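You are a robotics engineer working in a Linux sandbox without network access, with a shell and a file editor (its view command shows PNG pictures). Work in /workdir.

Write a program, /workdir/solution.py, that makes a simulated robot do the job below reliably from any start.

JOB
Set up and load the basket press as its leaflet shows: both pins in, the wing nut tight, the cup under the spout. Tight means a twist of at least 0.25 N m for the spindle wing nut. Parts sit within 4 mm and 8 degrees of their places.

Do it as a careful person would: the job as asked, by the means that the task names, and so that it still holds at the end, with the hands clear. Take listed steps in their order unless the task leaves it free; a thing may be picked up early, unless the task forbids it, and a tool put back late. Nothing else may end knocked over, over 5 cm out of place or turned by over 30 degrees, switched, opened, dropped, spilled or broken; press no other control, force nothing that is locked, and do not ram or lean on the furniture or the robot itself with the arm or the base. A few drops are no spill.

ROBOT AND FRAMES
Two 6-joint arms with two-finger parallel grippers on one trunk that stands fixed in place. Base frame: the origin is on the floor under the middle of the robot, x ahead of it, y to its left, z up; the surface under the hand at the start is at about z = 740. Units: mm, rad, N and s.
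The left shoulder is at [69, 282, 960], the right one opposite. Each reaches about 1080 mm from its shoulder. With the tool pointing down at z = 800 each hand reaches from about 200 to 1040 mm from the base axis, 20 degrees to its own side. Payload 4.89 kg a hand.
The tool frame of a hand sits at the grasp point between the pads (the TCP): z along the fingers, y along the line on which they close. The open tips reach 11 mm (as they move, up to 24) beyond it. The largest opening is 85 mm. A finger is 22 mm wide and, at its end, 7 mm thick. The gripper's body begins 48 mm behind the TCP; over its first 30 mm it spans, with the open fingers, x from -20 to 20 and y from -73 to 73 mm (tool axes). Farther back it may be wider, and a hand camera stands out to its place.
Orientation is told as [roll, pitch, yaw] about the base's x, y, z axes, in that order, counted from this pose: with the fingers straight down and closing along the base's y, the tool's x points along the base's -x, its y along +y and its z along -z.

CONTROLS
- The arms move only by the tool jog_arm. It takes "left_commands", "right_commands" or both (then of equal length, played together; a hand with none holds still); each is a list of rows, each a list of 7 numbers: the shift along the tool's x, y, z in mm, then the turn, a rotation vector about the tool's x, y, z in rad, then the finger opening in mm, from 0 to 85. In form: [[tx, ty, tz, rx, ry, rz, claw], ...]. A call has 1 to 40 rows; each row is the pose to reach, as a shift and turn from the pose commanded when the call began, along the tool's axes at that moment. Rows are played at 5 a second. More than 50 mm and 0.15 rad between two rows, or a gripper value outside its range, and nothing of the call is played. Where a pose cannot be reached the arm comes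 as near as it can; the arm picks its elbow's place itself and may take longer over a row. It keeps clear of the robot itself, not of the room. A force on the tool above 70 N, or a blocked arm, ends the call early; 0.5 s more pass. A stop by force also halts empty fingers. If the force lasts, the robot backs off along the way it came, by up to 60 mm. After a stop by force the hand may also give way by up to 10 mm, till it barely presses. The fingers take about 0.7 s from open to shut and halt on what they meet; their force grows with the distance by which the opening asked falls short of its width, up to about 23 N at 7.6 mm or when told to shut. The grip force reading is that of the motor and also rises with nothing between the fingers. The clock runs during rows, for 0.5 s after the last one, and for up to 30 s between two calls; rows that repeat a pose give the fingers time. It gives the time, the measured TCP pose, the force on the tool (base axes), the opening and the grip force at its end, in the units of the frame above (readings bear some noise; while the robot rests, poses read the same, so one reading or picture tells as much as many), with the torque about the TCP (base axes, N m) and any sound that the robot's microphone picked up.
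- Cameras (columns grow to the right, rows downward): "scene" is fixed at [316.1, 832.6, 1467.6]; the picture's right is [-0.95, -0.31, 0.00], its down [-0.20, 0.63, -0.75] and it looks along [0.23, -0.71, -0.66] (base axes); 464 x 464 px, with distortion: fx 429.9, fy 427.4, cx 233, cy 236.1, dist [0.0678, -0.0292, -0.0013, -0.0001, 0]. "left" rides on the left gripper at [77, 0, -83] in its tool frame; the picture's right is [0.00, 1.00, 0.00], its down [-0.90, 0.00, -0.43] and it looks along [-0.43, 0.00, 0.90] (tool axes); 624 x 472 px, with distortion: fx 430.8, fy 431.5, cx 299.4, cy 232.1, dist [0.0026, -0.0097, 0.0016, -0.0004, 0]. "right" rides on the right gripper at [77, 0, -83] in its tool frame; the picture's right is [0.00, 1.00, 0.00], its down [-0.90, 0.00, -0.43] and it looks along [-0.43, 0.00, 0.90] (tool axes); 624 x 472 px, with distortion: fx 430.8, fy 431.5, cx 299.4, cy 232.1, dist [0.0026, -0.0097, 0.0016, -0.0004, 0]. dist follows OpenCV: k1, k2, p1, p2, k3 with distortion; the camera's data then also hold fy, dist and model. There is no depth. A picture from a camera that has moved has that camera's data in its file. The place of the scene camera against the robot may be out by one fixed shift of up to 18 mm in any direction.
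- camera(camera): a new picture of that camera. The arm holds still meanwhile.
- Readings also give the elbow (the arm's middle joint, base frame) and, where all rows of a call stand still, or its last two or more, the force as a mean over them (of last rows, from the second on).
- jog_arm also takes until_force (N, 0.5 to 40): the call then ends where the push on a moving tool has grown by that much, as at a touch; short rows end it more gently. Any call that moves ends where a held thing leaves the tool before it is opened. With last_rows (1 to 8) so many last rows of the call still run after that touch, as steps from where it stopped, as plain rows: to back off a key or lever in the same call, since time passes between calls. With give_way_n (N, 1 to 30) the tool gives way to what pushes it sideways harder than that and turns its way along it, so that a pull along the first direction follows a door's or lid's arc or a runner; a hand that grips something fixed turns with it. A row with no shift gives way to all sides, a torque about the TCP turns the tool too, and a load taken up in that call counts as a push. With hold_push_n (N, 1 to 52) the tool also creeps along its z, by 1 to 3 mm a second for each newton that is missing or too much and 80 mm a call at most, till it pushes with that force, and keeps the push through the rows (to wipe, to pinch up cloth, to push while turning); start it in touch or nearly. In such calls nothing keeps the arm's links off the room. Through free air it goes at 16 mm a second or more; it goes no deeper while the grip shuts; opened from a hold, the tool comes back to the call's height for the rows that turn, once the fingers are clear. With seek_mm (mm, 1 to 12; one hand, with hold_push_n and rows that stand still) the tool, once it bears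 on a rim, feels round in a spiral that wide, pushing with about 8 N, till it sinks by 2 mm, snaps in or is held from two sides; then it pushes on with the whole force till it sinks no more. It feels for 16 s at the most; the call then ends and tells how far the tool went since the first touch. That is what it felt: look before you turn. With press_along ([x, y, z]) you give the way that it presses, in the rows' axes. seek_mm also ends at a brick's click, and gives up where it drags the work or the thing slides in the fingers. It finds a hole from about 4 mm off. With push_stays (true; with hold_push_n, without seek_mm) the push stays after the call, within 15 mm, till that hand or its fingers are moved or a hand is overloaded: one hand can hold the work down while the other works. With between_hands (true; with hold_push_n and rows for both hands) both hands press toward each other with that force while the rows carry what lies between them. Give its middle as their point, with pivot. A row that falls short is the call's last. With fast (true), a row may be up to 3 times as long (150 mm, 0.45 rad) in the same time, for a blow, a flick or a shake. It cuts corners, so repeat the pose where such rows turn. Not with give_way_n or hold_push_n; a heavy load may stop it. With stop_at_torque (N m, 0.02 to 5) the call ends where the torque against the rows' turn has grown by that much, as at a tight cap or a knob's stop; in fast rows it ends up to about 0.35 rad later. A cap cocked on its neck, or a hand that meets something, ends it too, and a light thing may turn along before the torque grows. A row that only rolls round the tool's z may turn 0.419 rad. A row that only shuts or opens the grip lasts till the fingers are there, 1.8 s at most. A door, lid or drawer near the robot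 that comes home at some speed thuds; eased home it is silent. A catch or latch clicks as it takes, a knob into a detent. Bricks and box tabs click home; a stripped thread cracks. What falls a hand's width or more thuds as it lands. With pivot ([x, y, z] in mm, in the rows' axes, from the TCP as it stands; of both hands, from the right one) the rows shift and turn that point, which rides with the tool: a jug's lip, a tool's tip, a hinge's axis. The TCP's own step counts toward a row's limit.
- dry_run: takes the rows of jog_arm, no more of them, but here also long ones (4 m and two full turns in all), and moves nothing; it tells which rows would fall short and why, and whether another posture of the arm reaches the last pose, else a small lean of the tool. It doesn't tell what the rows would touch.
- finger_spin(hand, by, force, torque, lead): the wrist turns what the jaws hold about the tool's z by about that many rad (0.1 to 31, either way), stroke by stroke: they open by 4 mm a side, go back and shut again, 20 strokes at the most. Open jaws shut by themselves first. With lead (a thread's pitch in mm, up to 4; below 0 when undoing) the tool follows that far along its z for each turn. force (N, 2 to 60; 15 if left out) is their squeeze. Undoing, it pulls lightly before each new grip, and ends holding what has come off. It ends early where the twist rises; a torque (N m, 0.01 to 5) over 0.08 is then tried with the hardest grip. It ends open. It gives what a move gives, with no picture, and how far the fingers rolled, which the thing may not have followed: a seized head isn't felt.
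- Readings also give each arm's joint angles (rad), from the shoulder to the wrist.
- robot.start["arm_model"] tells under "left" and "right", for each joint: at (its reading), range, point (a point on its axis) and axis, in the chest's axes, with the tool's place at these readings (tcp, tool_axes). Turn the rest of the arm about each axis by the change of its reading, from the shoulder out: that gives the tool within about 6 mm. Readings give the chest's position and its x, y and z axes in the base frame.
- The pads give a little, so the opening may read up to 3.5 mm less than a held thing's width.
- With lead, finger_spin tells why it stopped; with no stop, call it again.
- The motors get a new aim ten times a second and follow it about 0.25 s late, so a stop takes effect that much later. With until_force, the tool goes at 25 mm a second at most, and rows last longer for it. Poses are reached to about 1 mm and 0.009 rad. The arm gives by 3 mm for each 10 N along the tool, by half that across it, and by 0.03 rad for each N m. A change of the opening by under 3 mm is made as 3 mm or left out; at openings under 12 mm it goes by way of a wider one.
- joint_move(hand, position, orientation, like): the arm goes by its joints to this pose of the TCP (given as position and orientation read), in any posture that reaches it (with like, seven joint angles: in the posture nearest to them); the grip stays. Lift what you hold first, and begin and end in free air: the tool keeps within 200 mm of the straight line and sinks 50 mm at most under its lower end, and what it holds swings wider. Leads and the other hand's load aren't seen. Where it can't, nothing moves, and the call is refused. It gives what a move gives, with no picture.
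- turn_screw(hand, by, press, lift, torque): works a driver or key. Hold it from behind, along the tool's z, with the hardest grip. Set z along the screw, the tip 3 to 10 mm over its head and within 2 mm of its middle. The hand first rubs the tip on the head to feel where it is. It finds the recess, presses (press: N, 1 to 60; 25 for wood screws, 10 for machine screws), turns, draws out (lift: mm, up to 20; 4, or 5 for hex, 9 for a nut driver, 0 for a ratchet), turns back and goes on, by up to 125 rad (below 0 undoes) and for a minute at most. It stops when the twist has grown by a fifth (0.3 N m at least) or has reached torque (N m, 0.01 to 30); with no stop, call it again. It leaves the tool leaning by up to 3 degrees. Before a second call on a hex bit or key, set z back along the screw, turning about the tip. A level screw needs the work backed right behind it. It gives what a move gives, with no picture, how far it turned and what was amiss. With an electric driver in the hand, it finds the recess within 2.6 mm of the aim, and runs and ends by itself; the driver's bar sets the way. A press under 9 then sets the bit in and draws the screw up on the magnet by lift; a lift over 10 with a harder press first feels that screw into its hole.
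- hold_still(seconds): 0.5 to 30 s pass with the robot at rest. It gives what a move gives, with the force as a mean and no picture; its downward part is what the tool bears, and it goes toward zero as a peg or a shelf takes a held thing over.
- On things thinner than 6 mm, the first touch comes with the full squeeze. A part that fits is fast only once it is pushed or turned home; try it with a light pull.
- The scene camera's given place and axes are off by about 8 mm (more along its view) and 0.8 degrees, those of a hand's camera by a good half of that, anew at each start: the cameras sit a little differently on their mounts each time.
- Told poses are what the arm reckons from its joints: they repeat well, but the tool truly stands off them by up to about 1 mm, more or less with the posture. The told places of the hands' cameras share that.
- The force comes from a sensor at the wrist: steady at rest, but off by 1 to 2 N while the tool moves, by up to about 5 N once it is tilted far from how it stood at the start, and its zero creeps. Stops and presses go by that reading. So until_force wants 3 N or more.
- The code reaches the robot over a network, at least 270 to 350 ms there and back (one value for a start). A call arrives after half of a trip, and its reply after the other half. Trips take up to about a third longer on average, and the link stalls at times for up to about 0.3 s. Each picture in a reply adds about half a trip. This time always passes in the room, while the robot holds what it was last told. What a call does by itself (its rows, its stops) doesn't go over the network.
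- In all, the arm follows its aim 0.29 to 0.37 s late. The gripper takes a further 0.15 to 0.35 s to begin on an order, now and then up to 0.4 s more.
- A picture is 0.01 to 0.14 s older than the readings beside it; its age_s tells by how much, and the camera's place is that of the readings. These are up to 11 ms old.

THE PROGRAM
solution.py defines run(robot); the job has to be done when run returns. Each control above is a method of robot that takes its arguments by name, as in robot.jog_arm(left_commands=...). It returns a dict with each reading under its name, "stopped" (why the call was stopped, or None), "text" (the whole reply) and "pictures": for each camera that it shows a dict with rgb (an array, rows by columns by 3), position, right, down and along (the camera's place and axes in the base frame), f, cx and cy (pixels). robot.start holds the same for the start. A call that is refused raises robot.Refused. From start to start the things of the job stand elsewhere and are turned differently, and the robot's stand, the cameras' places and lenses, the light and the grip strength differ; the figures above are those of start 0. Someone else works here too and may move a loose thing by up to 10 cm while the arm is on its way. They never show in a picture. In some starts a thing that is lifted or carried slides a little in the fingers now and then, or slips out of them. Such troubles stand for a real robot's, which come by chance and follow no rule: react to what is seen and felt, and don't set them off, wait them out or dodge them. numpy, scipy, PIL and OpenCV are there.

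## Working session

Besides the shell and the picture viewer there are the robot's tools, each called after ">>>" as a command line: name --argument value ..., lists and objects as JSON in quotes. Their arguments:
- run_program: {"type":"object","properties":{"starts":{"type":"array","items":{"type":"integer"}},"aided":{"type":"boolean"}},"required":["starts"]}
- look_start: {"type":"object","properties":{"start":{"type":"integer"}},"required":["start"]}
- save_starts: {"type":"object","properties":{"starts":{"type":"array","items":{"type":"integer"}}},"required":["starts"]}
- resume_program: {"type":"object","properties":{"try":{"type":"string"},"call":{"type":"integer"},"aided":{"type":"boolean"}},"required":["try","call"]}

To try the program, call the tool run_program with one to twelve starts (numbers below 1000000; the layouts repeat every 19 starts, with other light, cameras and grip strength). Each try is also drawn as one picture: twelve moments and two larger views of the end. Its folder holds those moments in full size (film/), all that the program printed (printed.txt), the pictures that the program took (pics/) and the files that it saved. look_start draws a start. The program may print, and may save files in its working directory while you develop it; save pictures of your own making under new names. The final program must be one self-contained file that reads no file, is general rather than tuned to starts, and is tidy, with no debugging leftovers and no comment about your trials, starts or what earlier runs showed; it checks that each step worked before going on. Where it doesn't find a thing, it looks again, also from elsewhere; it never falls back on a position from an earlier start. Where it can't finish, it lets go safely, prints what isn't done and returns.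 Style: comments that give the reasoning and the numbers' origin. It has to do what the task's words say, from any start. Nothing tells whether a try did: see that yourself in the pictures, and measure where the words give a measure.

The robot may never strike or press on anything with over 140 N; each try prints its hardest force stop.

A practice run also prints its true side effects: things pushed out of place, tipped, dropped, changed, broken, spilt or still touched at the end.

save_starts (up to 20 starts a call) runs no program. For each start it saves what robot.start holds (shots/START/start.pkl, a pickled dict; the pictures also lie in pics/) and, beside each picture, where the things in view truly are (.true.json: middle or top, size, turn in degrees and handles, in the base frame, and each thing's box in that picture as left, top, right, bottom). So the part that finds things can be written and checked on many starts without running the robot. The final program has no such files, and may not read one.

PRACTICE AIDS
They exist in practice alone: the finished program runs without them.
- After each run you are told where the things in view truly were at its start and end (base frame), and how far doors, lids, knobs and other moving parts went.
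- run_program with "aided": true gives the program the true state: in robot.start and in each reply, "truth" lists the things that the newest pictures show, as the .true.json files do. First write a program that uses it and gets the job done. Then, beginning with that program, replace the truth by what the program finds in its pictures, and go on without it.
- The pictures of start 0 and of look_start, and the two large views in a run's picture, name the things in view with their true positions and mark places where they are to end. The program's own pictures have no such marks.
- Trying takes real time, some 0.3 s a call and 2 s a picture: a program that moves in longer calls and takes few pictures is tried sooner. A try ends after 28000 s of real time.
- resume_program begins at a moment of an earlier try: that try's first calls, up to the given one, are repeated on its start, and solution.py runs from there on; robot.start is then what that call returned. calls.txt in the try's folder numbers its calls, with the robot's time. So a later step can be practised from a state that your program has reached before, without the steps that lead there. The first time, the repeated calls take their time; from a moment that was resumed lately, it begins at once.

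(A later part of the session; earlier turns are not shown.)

```bash
cd /workdir; wc -l src/*.py; cat src/i_plan.py
```

```text
   103 src/a_geom.py
   150 src/b_shape.py
    68 src/c_kit.py
   260 src/d_vision.py
   268 src/e_find.py
   175 src/f_hunt.py
   128 src/g_body.py
   337 src/h_arm.py
   413 src/i_plan.py
   222 src/j_bench.py
   548 src/k_job.py
  2672 total
# --------------------------------------------------------------------------------------
# Planning: where each part goes, the ways to hold it, and the choice among them.
# --------------------------------------------------------------------------------------
HOVER = 85.0  # from this far behind a grasp, the part lies in the middle of the hand's picture
LEANS = np.radians([0, 12, -12, 24, -24, 36, -36, 48, -48])


class Grasp:
    """A way to hold a part: the tool's pose in the part's frame, and the width between the pads."""

    def __init__(self, tool, width, play, cost):
        self.tool, self.width, self.cost = tool, width, cost
        self.opening = min(WIDE, width + 2 * play)  # on the way to the part
        self.release = min(self.opening, width + 7)


def pinches(spot, axis, width, bite, cost=0.0, leans=LEANS, play=6.0, down=-UP):
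    """Grasps from above that close on a spot along an axis, leaning about that axis.

    The pads' lowest corner ends bite mm under the spot; a leaning pad meets the spot near that
    corner. Spot, axis and the way down are given in the part's frame.
    """
    frame = pose(spot)
    across = unit(np.cross(axis, down))
    frame[:3, :3] = np.c_[across, axis, np.cross(across, axis)]
    grasps = []
    for lean in leans:
        aside = 9.6 * np.sin(lean)
        depth = (bite - (11 - abs(aside)) * abs(np.sin(lean))) / np.cos(lean)
        tool = frame @ pose(turn=(0, lean, 0)) @ pose((aside, 0, depth - tip_reach(width)))
        grasps += [Grasp(tool @ flat(yaw=flip), width, play, cost + 1.5 * lean ** 2) for flip in (0, np.pi)]
    return grasps


ROUND = [level(k * np.pi / 12) for k in range(12)]
STAVE_GAPS = {k: level(k * np.pi / 10) for k in range(-4, 5)}

# The grasps with which upright parts go into the press.
# A half is held by its wall, at a gap between two staves, so that each pad lies on both.
HALF_GRASPS = [grasp for k in range(-3, 4) for bite, cost in ((12, 0), (6, 0.5))
               for grasp in pinches(56.3 * STAVE_GAPS[k] + (HALF_HEIGHT - 9) * UP, STAVE_GAPS[k],
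                                    7.5, bite, cost + 0.06 * k * k, LEANS[:7], play=7)]
GRASPS = {
    BLACK_HALF: HALF_GRASPS,
    SILVER_HALF: HALF_GRASPS,
    # Bags and boards are held across, beside the notch, where the inner finger clears the spindle.
    MASH_BAG: [grasp for y in (-26, -22, 22, 26)
               for grasp in pinches((24.5, y, BAG_HEIGHT - 12), X, 46, 9, 0.1 * (abs(y) - 22), play=8)],
    HALF_MOON: [grasp for y in (-26, -22, 22, 26) for grasp in pinches((25, y, 8), X, 48, 6, 0.1 * (abs(y) - 22))],
    PRESS_BLOCK: pinches((0, 0, 15), X, 73.4, 7) + [
        grasp for x in (-24, 0, 24) for grasp in pinches((x, 0, 16), Y, 21.4, 8, 0.3 + abs(x) / 50)],
    THRUST_PLATE: [grasp for axis in ROUND for grasp in pinches((0, 0, 16), axis, 32, 5.5)],
    WING_NUT: pinches((0, 0, 13), Y, 28.4, 8) + pinches((0, 0, 14), X, 59.2, 7, 0.5),
    # Held near the pads' edge, the cup goes under the spout with 7 mm more room for the hand.
    MUST_CUP: [grasp for axis in ROUND for grasp in pinches((0, 0, 30), axis, 47, 8)] + [
        grasp for axis in ROUND for side in (-7, 7)
        for grasp in pinches(30 * UP + side * np.cross(UP, axis), axis, 47, 10, 1.5, leans=(0.08 * np.sign(side),))],
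    # A pin lies flat and has to stand: the hand's leans before and after add up to a right angle.
    BASKET_PIN: pinches((0, 0, 10), Y, 14, 5.5, down=X,
                        leans=np.radians([0, 10, -10, 20, -20, 27, -27, 34, -34, 45, -45, 54, -54])),
}
# An easel is held in the middle of its panel's top edge, between the struts.
EASEL_GRASPS = pinches((146, 256, 0), level(-np.pi / 6), 3, 18, play=14, down=-level(np.pi / 3))

# All the lines on which a part can be pinched at all, as (spot, axis, width): for one that is
# hemmed in or has fallen over.
HALF_LINES = ([(56.3 * axis + z * UP, axis, 7.5) for axis in STAVE_GAPS.values() for z in (7, 36, 65)]
              + [(56.3 * axis + 36 * UP, UP, 71.6) for axis in STAVE_GAPS.values()])
LINES = {
    BLACK_HALF: HALF_LINES,
    SILVER_HALF: HALF_LINES,
    MASH_BAG: [((24.5, y, z), X, 48) for y in (-22, 0, 22) for z in (13, 26, 39)]
    + [((x, y, 26), UP, BAG_HEIGHT) for x, y in ((16, 0), (34, 0), (22, -25), (22, 25))],
    HALF_MOON: [((25, y, 7), level(turn), 50) for y in (-12, 0, 12) for turn in (-0.3, 0, 0.3)]
    + [((x, y, 7), UP, BOARD_HEIGHT) for x, y in ((17, 0), (40, 0), (12, -30), (12, 30))],
    PRESS_BLOCK: [((0, 0, 13), X, 73.4)] + [((x, 0, 13), axis, width) for x in (-28, 0, 28)
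                                            for axis, width in ((Y, 21.4), (UP, BLOCK_HEIGHT))],
    THRUST_PLATE: [((0, 0, z), axis, width) for axis in ROUND for z, width in ((16, 32), (4.5, 67.8))]
    + [(side * 28 * axis + 4 * UP, UP, 8.2) for axis in ROUND[::2] for side in (-1, 1)],
    WING_NUT: [((0, 0, 11), axis, 28.4) for axis in ROUND[4:9]] + [((0, 0, 14), X, 59.2), ((0, 0, 11), UP, 22)]
    + [((x, 0, 14), Y, 7.6) for x in (-27, 27)],
    MUST_CUP: [((0, 0, z), axis, width) for axis in ROUND for z, width in ((12, 44), (30, 47))] + [((0, 0, 21), UP, 41.5)],
    BASKET_PIN: [((0, 0, z), level(np.pi / 2 + turn), width) for turn in (-0.2, 0, 0.2)
                 for z, width in ((22, 14), (10, 14), (-2, 14), (-14, 5.8), (-26, 5.8))]
    + [((0, y, -7), UP, PIN_SHAFT + PIN_HEAD) for y in (-6, 0, 6)],
}


def spare_grasps(thing, table):
    """Grasps on all of a thing's lines that are level enough as it lies now."""
    down, grasps = -thing.pose[2, :3], []
    for (spot, axis, width), play in itertools.product(LINES[thing.kind], (5.5, 3.2)):
        slope = abs(down @ axis)
        # The lower finger's outer edge stays 1.3 mm over the table.
        room = apply(thing.pose, spot)[2] - table - 1.3 - (width / 2 + play + 7) * slope
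        for bite in {min(room, 9.0), min(room, 4.0)}:
            if slope < 0.6 and bite > 1.5:
                grasps += pinches(spot, axis, width, bite, 4 / bite + 0.1 * (5.5 - play) + slope, play=play, down=down)
    return grasps


class Place:
    """Where a part belongs, in the press's frame.

    mouth: the height from which on the part has to be well lined up.
    above: the height from which it comes straight down.
    drop: the fingers do not fit into the basket beside this part, so they let go at its rim.
    entry: the part comes down that far to the side of its place and then moves in.
    thread: the part is let go that far above its place, and then screwed down.
    """

    def __init__(self, name, kind, T, mouth, above=SPINDLE_TOP + 18, drop=False, entry=(0, 0, 0), thread=0.0):
        self.name, self.kind, self.pose, self.mouth, self.above = name, kind, T, mouth, above
        self.drop, self.entry, self.thread = drop, np.array(entry, float), thread
        self.free_turn = kind is BASKET_PIN or kind is WING_NUT or not kind.repeats
        count = 24 if self.free_turn else kind.repeats
        self.variants = [T @ flat(z=thread, yaw=2 * np.pi * k / count) for k in range(count)]
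        self.thing, self.done = None, False

    def error(self, T):
        """How far the middle of a part at T is from its place (mm), and how far it is turned (rad)."""
        D, middle = inv(self.pose) @ T, self.kind.shape.middle
        turn = 0.0 if self.free_turn else wrap(yaw_of(D), 2 * np.pi / self.kind.repeats)
        return np.linalg.norm(apply(D, middle) - middle), np.hypot(turn, tilt_of(D))


BOARD_LEVEL = FLOOR + BAG_HEIGHT
BLOCK_LEVEL = BOARD_LEVEL + BOARD_HEIGHT
PLATE_LEVEL = BLOCK_LEVEL + BLOCK_HEIGHT
NUT_LEVEL = PLATE_LEVEL + PLATE_HEIGHT
FIRST_TURN = 1.5  # the nut is turned this far onto the thread before it is let go


def leaflet():
    """The leaflet's steps in their order. The back of the press is its side away from the spout."""
    sides = (("back", 0), ("front", np.pi))
    return [
        Place("black-hooped half", BLACK_HALF, flat(z=FLOOR), FLOOR + 3),
        # The halves meet with hardly a gap, and the tray leaves 8 mm round them.
        Place("silver-hooped half", SILVER_HALF, flat(z=FLOOR, yaw=np.pi), FLOOR + 3, entry=(-4, 0, 0)),
        *(Place(f"{name} pin", BASKET_PIN, flat(0, y, FLOOR + SILVER_LUG_TOP), FLOOR + SILVER_LUG_TOP)
          for name, y in (("first", -POST_Y), ("second", POST_Y))),
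        *(Place(f"{name} mash bag", MASH_BAG, flat(z=FLOOR, yaw=yaw), RIM, drop=True) for name, yaw in sides),
        *(Place(f"{name} board", HALF_MOON, flat(z=BOARD_LEVEL, yaw=yaw), RIM, drop=True) for name, yaw in sides),
        *(Place(f"{name} block", PRESS_BLOCK, flat(0, y, BLOCK_LEVEL), RIM) for name, y in (("first", 20), ("second", -20))),
        Place("thrust plate", THRUST_PLATE, flat(z=PLATE_LEVEL), SPINDLE_TOP),
        Place("wing nut", WING_NUT, flat(z=NUT_LEVEL), SPINDLE_TOP, thread=SPINDLE_TOP - 4 - NUT_LEVEL),
        # The spout overhangs the cup's rim by 9 mm.
        Place("cup", MUST_CUP, flat(CUP_X, 0, CUP_LEVEL), CUP_LEVEL, above=82, entry=(-15, 0, 0))]


def tightness(room):
    """What a clearance costs: nothing from 8 mm on, and under 1 mm it will not do."""
    return np.inf if room < 1 else max(0.0, 8 - room) ** 2 / 16


def strain(arm, T):
    """What a posture costs: a nearly straight elbow or a wrist near its end leaves no way to correct."""
    joints = arm.kinematics.solve(T, arm.world.slack)
    if joints is None:
        return np.inf
    return 2 * max(0.0, 0.7 - joints[2]) + max(0.0, abs(joints[5]) - 2.4) + max(0.0, abs(joints[4] - np.pi / 2) - 0.7)


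def slant_of(T):
    """How far the z axis of a tool or camera is from pointing straight down."""
    return np.pi - tilt_of(T)


def taking_cost(arm, thing, grasp):
    """The cost of taking a thing where it lies."""
    tool = thing.pose @ grasp.tool
    cost = strain(arm, tool) + 2 * max(0.0, slant_of(tool @ arm.mount) - 0.5) ** 2  # steep views measure best
    cost += 2 * sum(np.less(gap(grasp.tool, failed.tool), (3, 0.1)).all() for failed in arm.world.failed)
    for T, opening, ignore in ((tool, grasp.opening, ()), (tool, grasp.width, (thing,)),
                               (tool @ flat(z=-25), grasp.opening, ()), (tool @ flat(z=-55), grasp.opening, ()),
                               (tool @ flat(z=-HOVER), WIDE, ()), (shifted(tool, 40 * UP), grasp.width, (thing,)),
                               (shifted(tool, 100 * UP), grasp.width, (thing,))):
        if cost < np.inf:
            cost += tightness(arm.room(T, opening, ignore) + 3 * (T is not tool))
    return cost


def release_pose(world, place, target, hold, width):
    """The pose at which a part is let go that lies at hold in the tool's frame."""
    if place is None or not place.drop:
        return target
    tips = apply(target @ inv(hold), gripper_balls(round(width))[:, :3])[:, 2].min()
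    return shifted(target, max(0.0, world.press.pose[2, 3] + RIM + 1.5 - tips) * UP)


def giving_cost(arm, thing, grasp, target, place=None):
    """The cost of bringing a thing down to a pose, in the press or on the table."""
    world = arm.world
    tool = release_pose(world, place, target, inv(grasp.tool), grasp.width) @ grasp.tool
    ignore = [thing]
    if place and place.drop:
        ignore += [other for other in world.things if other.place and other.kind in HALVES]
    rise = max(60.0, world.table + place.above + 2 - target[2, 3]) if place else 100.0
    cost = strain(arm, tool) + 0.03 * (tool[2, 3] - (target @ grasp.tool)[2, 3])
    stations = [shifted(tool, height * UP) for height in (0, 25, rise)]
    if place and place.kind is BASKET_PIN:
        # From some 28 degrees off the pin's axis the camera sees the point past the head, and
        # sees it shift against the hole whichever way.
        sight = unit((tool @ arm.mount)[:3, 3] - target[:3, 3])
        cost += 8 * (np.arccos(sight[2]) - 0.5) ** 2
    if place and place.entry.any():
        stations += [shifted(T, world.press.pose[:3, :3] @ place.entry) for T in stations]
    if place and place.thread:
        stations += [target @ flat(z=z, yaw=-turn) @ grasp.tool
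                  for z, turn in ((0, FIRST_TURN / 2), (0, FIRST_TURN), (60, FIRST_TURN))]
    for T in stations:
        if cost < np.inf:
            cost += tightness(arm.room(T, grasp.release, ignore) + 3 * (T[2, 3] > tool[2, 3] + 1))
    return cost


def fingertips(spots):
    """Tool poses in which the shut fingertips bear on one of these spots from above, upright or leaning."""
    return [flat(*spot, heading) @ TOOL_DOWN @ pose(turn=(0, lean, 0)) @ pose((11 * np.sign(lean), 0, -tip_reach(0)))
            for spot in spots for heading in np.arange(24) * np.pi / 12 for lean in np.arange(-7, 8) * 0.13]


def summits(thing, spots):
    """The points at which the shut fingertips would come to bear on a thing, over those spots where they would."""
    heights = thing.middle[2] + np.arange(thing.shape.radius, -thing.shape.radius, -1)
    for x, y, _ in spots:
        layers = np.array([ring(5, z) + (x, y, 0) for z in heights]).reshape(-1, 3)
        inside = thing.shape.distance(apply(inv(thing.pose), layers)) < 0.5
        if inside.reshape(len(heights), -1).any(0).all():
            yield x, y, layers[inside.argmax(), 2]


def touching_cost(arm, thing, T, motions=()):
    """The cost of coming down on a thing with the shut fingertips, and of sliding it through some motions."""
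    cost = strain(arm, T)
    stations = [(shifted(T, height * UP), ()) for height in (9, 35, 70)]
    for tool, ignore in stations + [(motion @ T, [thing]) for motion in (np.eye(4), *motions)]:
        if cost < np.inf:
            cost += tightness(arm.room(tool, 0, ignore))
    return cost


def cheapest(options, best=(np.inf, None)):
    """The (cost, choice) that costs least, of (least cost, choice, function that gives the rest)."""
    for least, choice, rest in sorted(options, key=lambda option: option[0]):
        if least < best[0]:
            best = min(best, (least + rest(), choice), key=lambda pair: pair[0])
    return best


def usable(holds, cost_of):
    """The (cost, arm, grasp) that can be done, the cheapest first."""
    costs = [(grasp.cost + cost_of(arm, grasp), arm, grasp) for arm, grasp in holds]
    return sorted((entry for entry in costs if entry[0] < np.inf), key=lambda entry: entry[0])


def easel_hold(arms, easel, goal):
    """The (arm, grasp) with which an easel is best slid to a pose, or None."""
    start, costs = easel.pose, []
    for easel.pose in (goal, start):
        costs.append([grasp.cost + taking_cost(arm, easel, grasp) for arm in arms for grasp in EASEL_GRASPS])
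    costs = np.sum(costs, axis=0)
    return list(itertools.product(arms, EASEL_GRASPS))[costs.argmin()] if costs.min() < np.inf else None


def hands_apart(first, second):
    """Whether a second hand can come to a part that the first one holds, and the first one leave."""
    stations = [(0, first.opening, 0, second.opening), (0, first.width, 0, second.width),
                (0, first.width, 25, second.opening), (0, first.width, 50, WIDE), (0, first.width, HOVER, WIDE),
                (25, first.opening, 0, second.width), (50, first.opening, 0, second.width)]
    # The fingers' points lie 5 mm apart, so less than that may already be a touch.
    return all(ball_gap(moved(first.tool @ flat(z=-back), gripper_balls(round(opening))),
                        moved(second.tool @ flat(z=-away), gripper_balls(round(other)))) > 6
               for back, opening, away, other in stations)


def meeting_pose(giver, thing, first, second):
    """A pose of the thing in the air at which both arms can hold it, or None."""
    taker = giver.other

    def rest(T):
        stations = [(giver, T @ first.tool @ flat(z=-back)) for back in (0, 60)]
        stations += [(taker, T @ second.tool @ flat(z=-back)) for back in (0, HOVER)]
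        if min(arm.room(tool, WIDE, [thing]) for arm, tool in stations) < 20:
            return np.inf
        joints = [arm.kinematics.solve(tool) for arm, tool in stations]
        near = min(ball_gap(np.vstack(giver.kinematics.balls(joints[0])), taker.body(joints[2])),
                   ball_gap(np.vstack(taker.kinematics.balls(joints[2])), giver.body(joints[0])))
        return 0.0 if near > 25 else np.inf

    rng = np.random.default_rng(2)
    poses = [pose(rng.uniform((420, -200, 180), (700, 200, 400)) + giver.world.table * UP, turn)
             for turn in Rotation.random(1500, 3).as_rotvec()]
    return cheapest((strain(giver, T @ first.tool) + strain(taker, T @ second.tool) + slant_of(T @ second.tool) / 4,
                     T, functools.partial(rest, T)) for T in poses)[1]


class Plans:
    """The ways to get a thing to a place or nearer to it. Each gives its (cost, details)."""

    def __init__(self, arms, thing, place, spots):
        self.arms, self.thing, self.place, self.spots = arms, thing, place, spots
        self.world = arms[0].world
        self.targets = [self.world.press.pose @ variant for variant in place.variants]
        self.holds = list(itertools.product(arms, GRASPS[thing.kind]))

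    def takings(self):
        spare = itertools.product(self.arms, spare_grasps(self.thing, self.world.table))
        return usable([*self.holds, *spare], lambda arm, grasp: taking_cost(arm, self.thing, grasp))

    def givings(self):
        return usable(self.holds, lambda arm, grasp: min(giving_cost(arm, self.thing, grasp, T, self.place)
                                                         for T in self.targets))

    def onward_cost(self, T, options):
        """What the cheapest of some (cost, arm, grasp) would cost if the thing lay at T."""
        start, self.thing.pose = self.thing.pose, T
        cost = cheapest((cost, arm, functools.partial(taking_cost, arm, self.thing, grasp))
                        for cost, arm, grasp in options)[0]
        self.thing.pose = start
        return cost

    def direct(self):
        """In one go: (arm, grasp, target, place)."""
        thing, place, best = self.thing, self.place, (np.inf, None)
        for arm, grasp in sorted(self.holds, key=lambda hold: hold[1].cost):
            if grasp.cost < best[0]:
                cost = grasp.cost + taking_cost(arm, thing, grasp)
                best = cheapest(((cost, (arm, grasp, T, place), functools.partial(giving_cost, arm, thing, grasp, T, place))
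                                 for T in self.targets), best)
        return best

    def way_round(self):
        """Lay it down upright where a direct move can follow: (arm, grasp, spot)."""
        firsts = [entry for entry in self.takings if slant_of(self.thing.kind.rest @ entry[2].tool) < 1.0]
        best = (np.inf, None)
        for T in self.spots if firsts and self.givings else ():
            cost, details = cheapest((cost, (arm, grasp, T), functools.partial(giving_cost, arm, self.thing, grasp, T))
                                     for cost, arm, grasp in firsts)
            if cost + self.givings[0][0] < best[0]:
                best = min(best, (cost + self.onward_cost(T, self.givings), details), key=lambda pair: pair[0])
            if best[0] < firsts[0][0] + self.givings[0][0] + 1.5:
                break
        return best[0] + 0.5, best[1]

    def hand_over(self):
        """Set a fallen part upright by passing it to the other hand: (arm, grasp, other's grasp, pose)."""
        kind = self.thing.kind
        seconds = sorted((grasp for grasp in GRASPS[kind] if slant_of(kind.rest @ grasp.tool) < 0.5),
                         key=lambda grasp: grasp.cost)
        for cost, arm, first in [] if kind.upright(self.thing.pose) else self.takings[:60]:
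            for second in itertools.islice((grasp for grasp in seconds if hands_apart(first, grasp)), 2):
                T = meeting_pose(arm, self.thing, first, second)
                if T is not None:
                    return cost + 6, (arm, first, second, T)
        return np.inf, None

    def drag(self):
        """Slide a part under the shut fingertips: (arm, touch, motion).

        An upright one goes to where it can be grasped. A fallen one goes into the open, where
        it no longer leans on anything.
        """
        thing, world = self.thing, self.world
        fallen = not thing.kind.upright(thing.pose)
        if not fallen and apply(thing.pose, thing.shape.corners)[:, 2].max() > world.table + 30:  # it would tip over
            return np.inf, None
        spots = [thing.middle, apply(thing.pose, thing.shape.solids[0].corners.mean(0)),  # of a pin, that is its head
                 *(thing.middle + 30 * level(k * np.pi / 6) for k in range(12))]
        starts = [(touching_cost(arm, thing, T) + slant_of(T), arm, T)
                  for T in fingertips(summits(thing, spots)) for arm in self.arms]
        starts = [(cost, arm, T) for cost, arm, T in starts if cost < np.inf and arm.room(T @ flat(z=-HOVER), WIDE) > 3]
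        holds = [(grasp.cost, arm, grasp) for arm, grasp in self.holds]
        margin = min(8, world.clearance(moved(thing.pose, thing.balls()), [thing]) - 1)
        for distance, heading in itertools.product((40, 80, 120, 160, 200), np.arange(24) * np.pi / 12):
            way = [pose(share * level(heading)) for share in range(10, distance + 1, 10)]
            swept = [moved(motion @ thing.pose, thing.balls()) for motion in way]
            if (starts and world.clearance(np.vstack(swept), [thing]) > margin
                    and world.floor_plan.bare_room(np.vstack(swept[3:])).min() > 0):
                if world.clearance(swept[-1], [thing]) > 25 if fallen else self.onward_cost(way[-1] @ thing.pose, holds) < 3:
                    cost, details = cheapest((least, (arm, inv(thing.pose) @ T, way[-1]),
                                              functools.partial(touching_cost, arm, thing, T, way[1::2]))
                                             for least, arm, T in starts)
                    if details:
                        return cost + 8, details
        return np.inf, None

    def make_way(self):
        """Slide an easel aside that keeps the arms from the thing: (easel, its new pose)."""
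        world, options = self.world, []
        holds = [(grasp.cost, arm, grasp) for arm, grasp in self.holds]

        def rest(easel, goal):
            start, easel.pose = easel.pose, goal
            cost = self.onward_cost(self.thing.pose, holds)
            easel.pose = start
            return cost if cost < 4 and easel_hold(self.arms, easel, goal) else np.inf

        for easel in [thing for thing in world.things if thing.shape is EASEL and thing not in world.fixed]:
            for x, y, turn in itertools.product((-100, -60, 0, 60, 100), (-70, 0, 70), (-0.3, 0, 0.3)):
                way = steps(easel.pose, easel.pose @ inv(EASEL_REST) @ flat(x, y, yaw=turn) @ EASEL_REST, 15)
                swept = np.vstack([moved(T, easel.balls()) for T in way])
                # Close round the easel, the floor plan shows only its shade.
                beyond = (swept[:, 2] < world.table + 30) & (EASEL.distance(apply(inv(easel.pose), swept[:, :3])) > 30)
                if world.clearance(swept, [easel]) > 8 and (world.floor_plan.bare_room(swept[beyond]) > 0).all():
                    options.append((10 + np.hypot(x, y) / 100 + abs(turn), (easel, way[-1]),
                                    functools.partial(rest, easel, way[-1])))
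        return cheapest(options)
```

```bash
cd /workdir; cat src/j_bench.py
```

```text
# --------------------------------------------------------------------------------------
# Knowing the table: a survey with both hand cameras, and a fresh look before each grasp.
# --------------------------------------------------------------------------------------
AREA = np.array([(170, -700), (1200, 700)])  # all that the arms can reach of the table
SURROUNDS = AREA + ((0, -300), (100, 300))  # an easel that stands here may still reach into that
STOCK = {SILVER_HALF: 1, BLACK_HALF: 1, MASH_BAG: 2, HALF_MOON: 2, THRUST_PLATE: 1, WING_NUT: 1,
         MUST_CUP: 1, BASKET_PIN: 2, PIN_HOLDER: 1, PRESS_BLOCK: 2}
SEEN = 0.3  # the least support of a fit to a part that is looked at closely


class Bench:
    """The two arms, and what they know of the table."""

    def __init__(self, robot):
        self.world = World(TABLE)
        self.arms = [Arm(robot, side, self.world) for side in ("left", "right")]
        self.arms[0].other, self.arms[1].other = self.arms[::-1]
        self.old_views, self.old_poses = [], {}  # the survey's views, and where they show each part

    def park(self, arm):
        if not arm.held and gap(arm.tool, arm.aside)[0] > 20:
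            arm.travel(arm.aside, WIDE)

    def visit(self, arm, T):
        """The view from a tool pose, in a list that is empty if the arm cannot get there."""
        try:
            self.park(arm.other)
            arm.travel(T, WIDE)
        except Trouble:
            return []
        return [arm.look()]

    def sweep_table(self, shift=0.0):
        """Views of the whole table from above; the hand turns between them, for the calibration."""
        views = []
        for arm in self.arms:
            for x, y, heading, slant in ((400, 450, 0.2, 0), (420, 130, -0.9, 0), (670, 110, 0.6, 0.1), (950, 120, -0.5, 0.5),
                                         (900, 450, 0.1, 0.4), (640, 520, 1.2, 0.2)):
                target = (x + shift, arm.outward * (y - shift), self.world.table)
                views += self.visit(arm, arm.aimed(target, 490, arm.outward * heading + shift / 100, slant))
        return views

    def look_round(self, arm, target, distance, count, slants=(-0.5, -0.15, 0.2, 0.55), start=None, screens=()):
        """Views of a point from as different sides as the arm can reach, beginning near the pose start.

        They look past the easels, and past the (shape, pose) pairs in screens.
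        """
        def apart(A, B):
            return np.dot(gap(A @ arm.mount, B @ arm.mount), (1, 60))

        start = arm.tool if start is None else start
        screens = [*screens, *self.world.easels()]
        options = [arm.aimed(target, distance, heading, slant)
                   for heading in np.arange(12) * np.pi / 6 for slant in slants]
        options = [T for T in options if arm.room(T, WIDE) > 20 and not any(
            shape.hides(apply(inv(U), [target]), (inv(U) @ T @ arm.mount)[:3, 3])[0] for shape, U in screens)]
        views, visited = [], []
        while options and len(views) < count:
            ranks = [-min(apart(T, U) for U in visited) if visited else apart(T, start) for T in options]
            visited.append(options.pop(int(np.argmin(ranks))))
            views += self.visit(arm, visited[-1])
        return views

    def look_at(self, target, distance, count, screens=()):
        """Views of a point by the nearer arm, and by the other one as far as they are too few."""
        views = []
        for arm in sorted(self.arms, key=lambda arm: np.linalg.norm(target - arm.kinematics.base)):
            views += self.look_round(arm, target, distance, count - len(views), screens=screens)
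        return views

    def survey(self):
        """Find the press, set the cameras right on it, then find the easels and the parts."""
        world, views = self.world, []
        for shift in (0, 90, -70):
            views += self.sweep_table(shift)
            if not views:
                continue
            learn_wood(views, world.table)
            guesses = Chart(views, *AREA, world.table).matches(THE_PRESS, THE_PRESS.rests[0])[:1]
            if guesses:
                press = fit(PRESS, guesses[0], views, (5, 5, 0.01, 1e-5, 1e-5, 0.04))[0]
                press, support = calibrate(press, views, (6, 3, 1.5))
                if support > 0.5:
                    break
        else:
            raise Trouble("the press was not found")
        world.press = Thing(PRESS, press)
        world.things = [world.press]
        while len(world.things) < 5:
            T = Chart(views, *SURROUNDS, world.table, world.bulk([world.press])).easel()
            if T is None:
                break
            world.things.append(Thing(EASEL, T, margin=3.0))
        with self.wary():
            for arm in self.arms[::-1]:  # only close views tell a camera's shift from its turn
                views += self.look_round(arm, apply(press, (-30, 0, 70)), 235, 5)
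        world.press.pose = calibrate(press, views, (4, 2, 1, 0))[0]
        world.table = world.press.pose[2, 3]
        chart = Chart(views, *AREA, world.table, world.easels())
        for kind in STOCK:
            finds = chart.find(kind, world.bulk(), kind.rests[:1])[:STOCK[kind]]
            world.things += [Thing(kind.shape, T, kind) for quality, T in finds if quality > kind.bar]
        world.floor_plan = FloorPlan(Chart(views, *SURROUNDS, world.table, world.easels()), world.things)
        with self.wary():
            self.track_down(views)
        self.old_views, self.old_poses = views, {thing: thing.pose for thing in world.things if thing.kind}

    @contextlib.contextmanager
    def wary(self):
        """Keep the arms over the tallest loose part, as long as it is unsure what lies where."""
        self.world.unseen = HALF_HEIGHT + 10
        try:
            yield
        finally:
            self.world.unseen = 0.0

    def missing(self, kind):
        return STOCK[kind] - sum(thing.kind is kind for thing in self.world.things)

    def examine(self, kind, lead, views, bar):
        """Add the part that close views show near a pose, however it lies, if there is one."""
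        world, point = self.world, apply(lead, kind.shape.middle)
        if close := self.look_at(point, 200 + kind.shape.radius, 3, world.bulk()):
            views = [view for view in views if view.shows(point[None], world.easels())[0]][:5]
            quality, T = Hunt(kind, views + close, world.table, world.bulk()).identify(lead, close)
            if quality > bar and (kind is not BASKET_PIN or shows_brass(T, close)):
                world.things.append(Thing(kind.shape, world.raised(kind.shape, right_way_up(kind, T, close)), kind))

    def track_down(self, views):
        """Look closely at what has the outline of a missing part that lies on the table."""
        world = self.world
        chart = Chart(views, *AREA, world.table, world.bulk())  # it may lie where most views are blocked
        for kind in filter(self.missing, STOCK):
            for quality, T in chart.find(kind, world.bulk(), kind.rests, 6)[:3]:
                if self.missing(kind) and quality > 0.5 * kind.bar:
                    self.examine(kind, T, [], 0.9 * kind.bar)

    def revisit(self, olds):
        """Take some of the survey's views again; returns pairs of the new and the old one."""
        return [(view, old) for old in sorted(olds, key=self.old_views.index) for arm in self.arms if arm.lens is old.lens
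                for view in self.visit(arm, old.pose @ inv(arm.mount @ arm.lens.offset))]

    def take_stock(self, pairs, least):
        """See whether the loose things are still there, and look closely at what is new since the survey."""
        world, views = self.world, [view for view, old in pairs]
        for thing in [thing for thing in world.things if thing.kind and not thing.place]:
            if sum(view.shows(thing.middle[None], world.bulk([thing]))[0] for view in views) > 1:
                try:
                    self.see_again(thing, views)
                except Lost:
                    world.things.remove(thing)
        gone = [(thing.shape, T) for thing, T in self.old_poses.items()
                if thing not in world.things or gap(thing.pose, T)[0] > 5]
        for view, old in pairs:
            view.news = changes(view, old, world.table, gone)
        for kind in filter(self.missing, STOCK):
            for lead in itertools.islice(Hunt(kind, views, world.table, world.bulk()).leads(least), 4):
                self.examine(kind, lead, views, 0.75 * kind.bar)  # what is new is hardly a look-alike
                if not self.missing(kind):
                    break

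    def review(self, point):
        """Look round a point, where something may have been moved or have fallen, and if need be everywhere."""
        round_it = np.vstack([ring(radius, self.world.table) for radius in (40, 150)]) + point * (1, 1, 0)
        olds = sorted(self.old_views, key=lambda old: -old.shows(round_it, self.world.easels()).sum())
        pairs = []
        with self.wary():
            for some, least in ((olds[:5], 0.2), (olds[5:], 0.12)):  # faint leads wait till all is seen
                pairs += self.revisit(some)
                self.take_stock(pairs, least)
                if not any(map(self.missing, STOCK)):
                    return
            if pairs:
                self.track_down([view for view, old in pairs])

    def search(self, kind):
        """Look over the whole table from new places for a loose part of a kind."""
        for shift in (60, -50):
            with self.wary():
                if views := self.sweep_table(shift):
                    self.track_down(views)
            if any(thing.kind is kind and not thing.place for thing in self.world.things):
                return
        raise Stuck(f"a {kind.name} was not found")

    def see_again(self, thing, views):
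        """Fit a loose thing anew."""
        kind, world = thing.kind, self.world
        axes, spread = flat(*thing.middle, yaw_of(thing.pose @ inv(kind.rest))), [3, 3, 0.1, 1e-5, 1e-5, 0.08]
        # Only two views tell how a fallen part leans, and whether a pin lies with one end raised.
        if len(views) > 1 and not kind.upright(thing.pose):
            spread[2:] = 1, 0.06, 0.06, 0.1
        elif len(views) > 1 and kind is BASKET_PIN:
            spread[2:] = 1, 1e-5, 0.08, 0.1
        guesses = [thing.pose]
        if kind is BASKET_PIN:  # one wide search may end on the gleam or the shadow that run along it
            guesses, spread[1] = [shifted(thing.pose, y * axes[:3, 1]) for y in range(-6, 7, 2)], 0.7
        poses, supports = zip(*(fit(thing.shape, T, views, spread, world.bulk([thing]), axes) for T in guesses))
        likenesses = kind.likeness(poses, views, [view.open_pixels() for view in views])
        best = np.argmax(supports * likenesses ** 0.5)
        if supports[best] * likenesses[best] ** 0.15 < SEEN:
            raise Lost(thing, f"the {kind.name} is not where it had been")
        thing.pose = world.raised(thing.shape, right_way_up(kind, poses[best], views))

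    def see_press(self, views):
        """The press as these views have it: this takes out what the arm is off by in this posture."""
        press = self.world.press
        T, support = fit(PRESS, press.pose, views, (0.4, 0.4, 0.2, 1e-5, 1e-5, 0.001), self.world.bulk([press]))
        return T if support > 0.4 else press.pose

    def free_spots(self, thing, rest):
        """Poses on bare table, clear of all else, in which a thing can be laid down; near ones first."""
        world, centred = self.world, shifted(rest, -apply(rest, thing.shape.middle) * (1, 1, 0))
        reach = np.linalg.norm(apply(centred, thing.shape.corners)[:, :2], axis=1).max()
        places = world.floor_plan.places[::10, ::10].reshape(-1, 3)
        places = places[world.floor_plan.bare_room(places) > max(reach, 40)]  # the fingers need room as well
        middle = np.array([520, 0, world.table])  # both arms reach well here
        order = np.argsort(np.linalg.norm(places - middle, axis=1) + 0.3 * np.linalg.norm(places - thing.middle, axis=1))
        clear = (place for place in places[order] if world.clearance(np.array([(*place + 20 * UP, reach)]), [thing]) > 35)
        return [flat(*place, yaw) @ centred for place in itertools.islice(clear, 12) for yaw in np.arange(8) * np.pi / 4]
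```

```bash
cd /workdir; sed -n 1,330p src/k_job.py
```

```text
# --------------------------------------------------------------------------------------
# The job: take each part, bring it to its place, and see that it sits there.
# --------------------------------------------------------------------------------------
class Wrench:
    """A hand that works the nut from straight above, holding its hub between the wings."""
    PITCH = 2.0
    CLEAR = 68.0  # this opening passes round the wings
    TWIST = 0.6  # N m: the 0.25 that is asked for, and twice the reading's chatter on top

    def __init__(self, arm, nut):
        self.arm, self.nut, self.hold = arm, nut, GRASPS[WING_NUT][0].tool
        self.level, self.roll = NUT_LEVEL, 0.0  # the nut's height, and the wrist's last joint
        # The highest level from which the hand can come; far out, the elbow gets straight below the usual hover.
        self.top = max(filter(self.has_room, NUT_LEVEL + np.arange(HOVER, 20, -10)), default=None)

    def tool_at(self, level, roll):
        arm = self.arm
        for turn in (0, np.pi):
            joints = arm.kinematics.solve(arm.world.press.pose @ flat(z=level, yaw=turn) @ self.hold)
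            if joints is not None:
                return arm.kinematics.tool(np.r_[joints[:5], -arm.outward * roll])
        raise Trouble("the wing nut is out of reach")

    def has_room(self, top):
        """Whether the hand can turn freely on the nut, and at a level above it."""
        try:
            return all(self.arm.room(self.tool_at(height, roll), self.CLEAR, [self.nut]) > 1
                       for height in (top, NUT_LEVEL) for roll in np.arange(-1.6, 2.9, 0.4))
        except Trouble:
            return False

    def rolled(self, end):
        """Rolls from the present one to end; a row that only rolls may take 0.419 rad."""
        return np.linspace(self.roll, end, int(abs(end - self.roll) / 0.4) + 2)[1:]

    def stroke(self):
        """Up to half a turn with the nut; tells whether the twist rose."""
        def level(roll):
            return max(self.level - (roll - self.roll) * self.PITCH / (2 * np.pi), NUT_LEVEL)

        arm = self.arm
        arm.grip(0)
        stopped = arm.send([self.tool_at(level(roll), roll) for roll in self.rolled(np.pi / 2)], stop_at_torque=0.12)
        reached = -arm.outward * arm.joints[5] if stopped else np.pi / 2
        self.level, self.roll = level(reached), reached
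        return bool(stopped)

    def pull_tight(self):
        """Turn on in small steps, each held still for a steady reading; tells whether it got tight.

        The hub slips in the pads till the wings bear on the fingers, some 0.45 rad on.
        """
        arm, twists = self.arm, [0.0]
        while self.roll < 2.85 and min(twists[-2:]) < self.TWIST:
            self.roll += 0.05 if twists[-1] > self.TWIST / 2 else 0.1
            arm.send([self.tool_at(self.level, self.roll)] * 4)
            twists.append(arm.torque[2])
        arm.grip(WIDE)
        arm.send([arm.aim] * 3)
        return min(twists[-2:]) - arm.torque[2] > 0.8 * self.TWIST

    def screw_down(self, seen):
        """Work the nut from where it is seen, in the press's frame; tells whether it got tight."""
        arm, press = self.arm, self.arm.world.press.pose
        self.level = max(seen[2, 3], NUT_LEVEL)
        self.roll = wrap(yaw_of(inv(self.tool_at(self.level, 0)) @ press @ seen @ self.hold), np.pi)
        arm.line(self.tool_at(min(self.level + 40, self.top), self.roll), opening=self.CLEAR)
        tight = False
        if not arm.line(self.tool_at(self.level, self.roll), step=5, until_force=6):
            for _ in range(int(2 * (self.level - NUT_LEVEL) / self.PITCH) + 5):
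                if self.stroke():
                    tight = self.pull_tight()
                    break
                arm.grip(self.CLEAR)
                arm.send([self.tool_at(self.level, roll) for roll in self.rolled(-np.pi / 2)])
                self.roll = -np.pi / 2
        arm.line(self.tool_at(self.top, self.roll), step=12)
        self.nut.pose = press @ flat(z=self.level)
        return tight


class Job(Bench):
    def __init__(self, robot):
        super().__init__(robot)
        self.places = leaflet()
        self.homes = {}  # where the easels stood that have been slid aside

    # ---- taking and laying down
    def choose(self, place):
        """The move that brings a thing to a place or nearer to it: (method, thing, details)."""
        loose = [thing for thing in self.world.things if thing.kind is place.kind and thing.place in (None, place)]
        if not loose:
            self.search(place.kind)
            return self.choose(place)
        plans = [Plans(self.arms, thing, place, self.free_spots(thing, thing.kind.rest))
                 for thing in [thing for thing in loose if thing.place] or loose]
        least, move = np.inf, None
        for way, method, bound in ((Plans.direct, self.bring, 5), (Plans.way_round, self.move_over, np.inf),
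                                   (Plans.hand_over, self.pass_over, np.inf), (Plans.drag, self.drag, np.inf),
                                   (Plans.make_way, self.make_way, np.inf)):
            for plan in plans:
                cost, details = way(plan)
                if cost < least:
                    least, move = cost, (method, plan.thing, details)
            if least < bound:
                return move
        raise Surprise(plans[0].thing.middle, f"no grasp was found for the {place.kind.name}")

    def approach(self, arm, thing, tool):
        """Hover behind a tool pose, and see where the thing truly lies."""
        hover, views = tool @ flat(z=-HOVER), []
        if thing.kind is BASKET_PIN or slant_of(hover @ arm.mount) > 0.7 or not thing.kind.upright(thing.pose):
            views = self.look_round(arm, thing.middle, 190, 1, (-0.15, 0.2), hover)
        self.park(arm.other)
        arm.travel(hover, WIDE)
        views.append(arm.look())
        before = thing.pose
        if thing.place:
            self.measure(thing.place, views)
        else:
            self.see_again(thing, views)
        if gap(before, thing.pose)[1] > 0.6:
            raise Trouble(f"the {thing.kind.name} lies otherwise than it seemed")

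    def close_on(self, arm, thing, grasp):
        """From behind a grasp, go in and close the fingers."""
        tool = thing.pose @ grasp.tool
        arm.line(tool @ flat(z=-50), step=12, opening=grasp.opening)
        if arm.line(tool, step=5, until_force=6) and gap(arm.tool, tool)[0] > 2.5:
            arm.line(tool @ flat(z=-HOVER))
            raise Surprise(thing.middle, f"the fingers met something on the way to the {thing.kind.name}")
        arm.grip(0)
        if not -5 < arm.opening - grasp.width < (8 if thing.kind is MASH_BAG else 4):  # a bag bulges
            arm.grip(grasp.opening)
            arm.line(tool @ flat(z=-HOVER))
            raise Surprise(thing.middle, f"the {thing.kind.name} is not between the pads")
        arm.held, arm.hold, arm.grasp = thing, inv(arm.tool) @ thing.pose, grasp

    def take(self, arm, thing, grasp):
        """Look at a thing once more, grasp it and lift it."""
        self.world.failed.append(grasp)
        self.approach(arm, thing, thing.pose @ grasp.tool)
        if taking_cost(arm, thing, grasp) == np.inf:
            raise Trouble(f"the {thing.kind.name} needs another grasp")
        self.close_on(arm, thing, grasp)
        self.world.failed.pop()
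        height = 90
        if thing.place:
            height = max(height, self.world.table + thing.place.above - thing.pose[2, 3])
            arm.line(shifted(arm.aim, self.world.press.pose[:3, :3] @ thing.place.entry + UP), step=3)
            thing.place.thing = thing.place = None
        arm.rise(3, 8, 16, *np.linspace(28, height, int(height / 17)))
        self.see_hold(arm)

    def see_hold(self, arm):
        """Take a picture and fit the held thing in it; returns the view.

        Its distance from the camera hardly shows and is kept as it was. If it is seen to have
        slid or swung between the pads, it has gone the way that its weight pulls it.
        """
        thing, view = arm.held, arm.look()
        pads = arm.tool @ flat(z=tip_reach(arm.opening) - 8)
        sight = unit(pads[:3, 3] - view.eye)

        def fitted(way, spread):
            x, _, z = way @ pads[:3, :3]
            return fit(thing.shape, thing.pose, [view], spread, axes=pads @ pose(turn=(0, np.arctan2(x, z), 0)))

        still = fitted(sight, (0.8, 0.8, 0.05, 0.015, 0.03, 0.02))
        slid = fitted(-UP, (0.6, 0.8, 6, 0.03, 0.25, 0.05))
        shown = abs((apply(slid[0], thing.shape.middle) - thing.middle) @ np.cross(sight, pads[:3, 1]))
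        gain = slid[1] - still[1] - 0.15 * (thing.kind is MASH_BAG)  # its lumps always let a freer fit do better
        changed = shown > 1.8 and gain > -0.03 or gap(slid[0], still[0])[1] > 0.05 and gain > 0.08
        T, support = slid if changed or still[1] < SEEN else still
        if support < SEEN:
            raise Trouble(f"the {thing.kind.name} does not lie in the fingers as it should")
        arm.hold, thing.pose = inv(arm.tool) @ T, T
        return view

    def best_target(self, arm, targets, place=None):
        """The target to which the held thing is best brought, as it lies in the fingers now."""
        grasp = copy.copy(arm.grasp)
        grasp.tool = inv(arm.hold)
        with self.world.lenient(2.0):
            target = cheapest((0.002 * rank, T, functools.partial(giving_cost, arm, arm.held, grasp, T, place))
                              for rank, T in enumerate(targets))[1]
        if target is None:
            raise Trouble(f"the {arm.held.kind.name} cannot be set down as it is held")
        return target

    def touch_down(self, arm, tool, force=4):
        """Lower the held thing till it stands; returns how much higher than planned that was."""
        arm.line(shifted(tool, -4 * UP), step=2, until_force=force)
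        return arm.tool[2, 3] - tool[2, 3]

    def let_go(self, arm, height=60):
        arm.held = None
        arm.grip(arm.grasp.release)
        arm.rise(4, 10, *np.linspace(20, height, int(height / 25) + 1))

    def lay_down(self, arm, target):
        """Set the held thing down on the table."""
        thing = arm.held
        self.park(arm.other)
        arm.travel(shifted(target, 80 * UP) @ inv(arm.hold))
        with contextlib.suppress(Trouble):  # if it cannot be seen, the touch tells the height
            self.see_hold(arm)
        if not arm.line(shifted(target, 12 * UP) @ inv(arm.hold), step=5, until_force=6):
            self.touch_down(arm, target @ inv(arm.hold))
        self.let_go(arm)
        thing.pose = target

    def put_aside(self, arm):
        """Stand the held thing on bare table, or else lay it down there as the hand has it."""
        thing = arm.held
        try:
            target = self.best_target(arm, self.free_spots(thing, thing.kind.rest))
        except Trouble:
            rest = TOOL_DOWN @ arm.hold
            lowest = min(apply(rest, thing.shape.corners)[:, 2].min(), -tip_reach(arm.opening) - 2)
            self.lay_down(arm, self.best_target(arm, self.free_spots(thing, shifted(rest, -lowest * UP))))
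            raise Lost(thing, f"the {thing.kind.name} could not be stood upright") from None
        self.lay_down(arm, target)

    # ---- moves that make a thing easier to take
    def move_over(self, thing, arm, grasp, spot):
        self.take(arm, thing, grasp)
        self.lay_down(arm, self.best_target(arm, [spot]))

    def pass_over(self, thing, giver, first, second, meeting):
        """Take a fallen thing, and pass it to the other hand, which stands it on the table."""
        taker = giver.other
        self.take(giver, thing, first)
        giver.travel(meeting @ inv(giver.hold))
        with contextlib.suppress(Trouble):  # the second camera gives another chance
            self.see_hold(giver)
        taker.travel(thing.pose @ second.tool @ flat(z=-HOVER), WIDE)
        T, support = fit(thing.shape, thing.pose, [giver.look(), taker.look()], (2, 2, 2, 0.05, 0.05, 0.05))
        if support < SEEN:
            raise Trouble(f"the {thing.kind.name} is not seen between the hands")
        giver.hold, thing.pose = inv(giver.tool) @ T, T
        self.close_on(taker, thing, second)
        giver.held = None
        giver.grip(first.opening)
        giver.line(giver.aim @ flat(z=-60), step=10)
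        self.put_aside(taker)

    def slide(self, arm, thing, tool, motion):
        """From above, put the shut fingertips on a thing and slide it through a level motion.

        Pressing with 6 N, their rubber holds better than the thing's underside does.
        """
        arm.travel(shifted(tool, 70 * UP), 0)
        if arm.line(shifted(tool, -5 * UP), step=4, until_force=4) and arm.tool[2, 3] < tool[2, 3] + 8:
            start, end = arm.aim, motion @ arm.aim
            rows = steps(start, end, max(0.7, gap(start, end)[0] / 30))
            arm.send([start] * 3 + rows + rows[-1:] * 3, hold_push_n=6, press_along=arm.downward())
            thing.pose = shifted(motion @ thing.pose, (arm.tool - end)[:3, 3] * (1, 1, 0))
        arm.rise(3, 8, 20, 45, 70)

    def drag(self, thing, arm, touch, motion):
        self.approach(arm, thing, thing.pose @ touch)
        self.slide(arm, thing, thing.pose @ touch, motion)
        if not thing.kind.upright(thing.pose):  # it may lie quite otherwise now
            self.world.things.remove(thing)
        self.review(thing.middle)

    def slide_easel(self, easel, goal):
        """Pinch an easel's top edge and slide it to a pose, then see where it stands."""
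        hold = easel_hold(self.arms, easel, goal)
        if hold is None:
            raise Trouble("the easel is out of reach")
        (arm, grasp), start = hold, easel.pose
        self.park(arm.other)
        arm.travel(start @ grasp.tool @ flat(z=-55), grasp.opening)
        if not arm.line(start @ grasp.tool, step=5, until_force=6):
            arm.grip(0)
            if arm.line(shifted(goal @ grasp.tool, 2 * UP), step=4, until_force=6):  # a loose one needs 1 N
                self.world.fixed.append(easel)
            arm.grip(grasp.opening)
            foot = arm.tool @ inv(EASEL_REST @ grasp.tool)
            easel.pose = flat(*foot[:2, 3], self.world.table, yaw_of(foot)) @ EASEL_REST
        arm.line(arm.aim @ flat(z=-HOVER), step=10)
        views = self.look_round(arm, apply(easel.pose, (151, 275, 0)), 280, 2)
        easel.pose = max((fit(EASEL, T, views, (5, 5, 0.01, 1e-5, 1e-5, 0.04)) for T in (easel.pose, start)),
                         key=lambda pair: pair[1])[0]

    def make_way(self, thing, easel, goal):
        print(f"An easel keeps the arms from the {thing.kind.name}; it is slid aside till the job is over.")
        self.homes.setdefault(easel, easel.pose)
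        self.slide_easel(easel, goal)

    # ---- setting in
    def set_in(self, arm, place, target):
        """Bring the held thing to its place and let go of it there; returns the tool's pose there."""
        world, thing = self.world, arm.held
        targets = sorted((world.press.pose @ variant for variant in place.variants), key=lambda T: gap(T, target)[1])
        variant = inv(world.press.pose) @ self.best_target(arm, targets, place)

        def tool_at(press, height, entry=1):
            T = release_pose(world, place, press @ shifted(variant, entry * place.entry), arm.hold, arm.grasp.width)
            return shifted(T, height * UP) @ inv(arm.hold)

        def line_up(height):
            views = [self.see_hold(arm)]
            press = self.see_press(views)
            if place.kind is BASKET_PIN:
                if gap(arm.hold, inv(arm.grasp.tool))[1] > 0.15:  # one camera no longer tells where its point is
                    raise Trouble("the pin has swung in the fingers")
                for half in self.places[:2]:
                    with contextlib.suppress(Lost):
                        self.measure(half, views)
            self.best_target(arm, [world.press.pose @ variant], place)
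            arm.line(tool_at(press, height), step=10)
            return press

        bottom = apply(tool_at(world.press.pose, 0) @ arm.hold, thing.shape.points)[:, 2].min() - world.table
        above, near = place.above - bottom, max(0.0, place.mouth + 6 - bottom)
        arm.travel(tool_at(world.press.pose, above))
        for _ in range(3):
            try:
                if not arm.line(tool_at(line_up(above), near), step=5, until_force=6):
                    press = line_up(near)
                    if self.seat(arm, place, tool_at(press, 0), tool_at(press, 0, 0)):
                        break
            except Trouble:
                if arm.held:
                    arm.line(shifted(arm.aim, (tool_at(world.press.pose, above) - arm.aim)[2, 3] * UP), step=15)
                raise
            deep = thing.pose[2, 3] < world.table + RIM - 3
```

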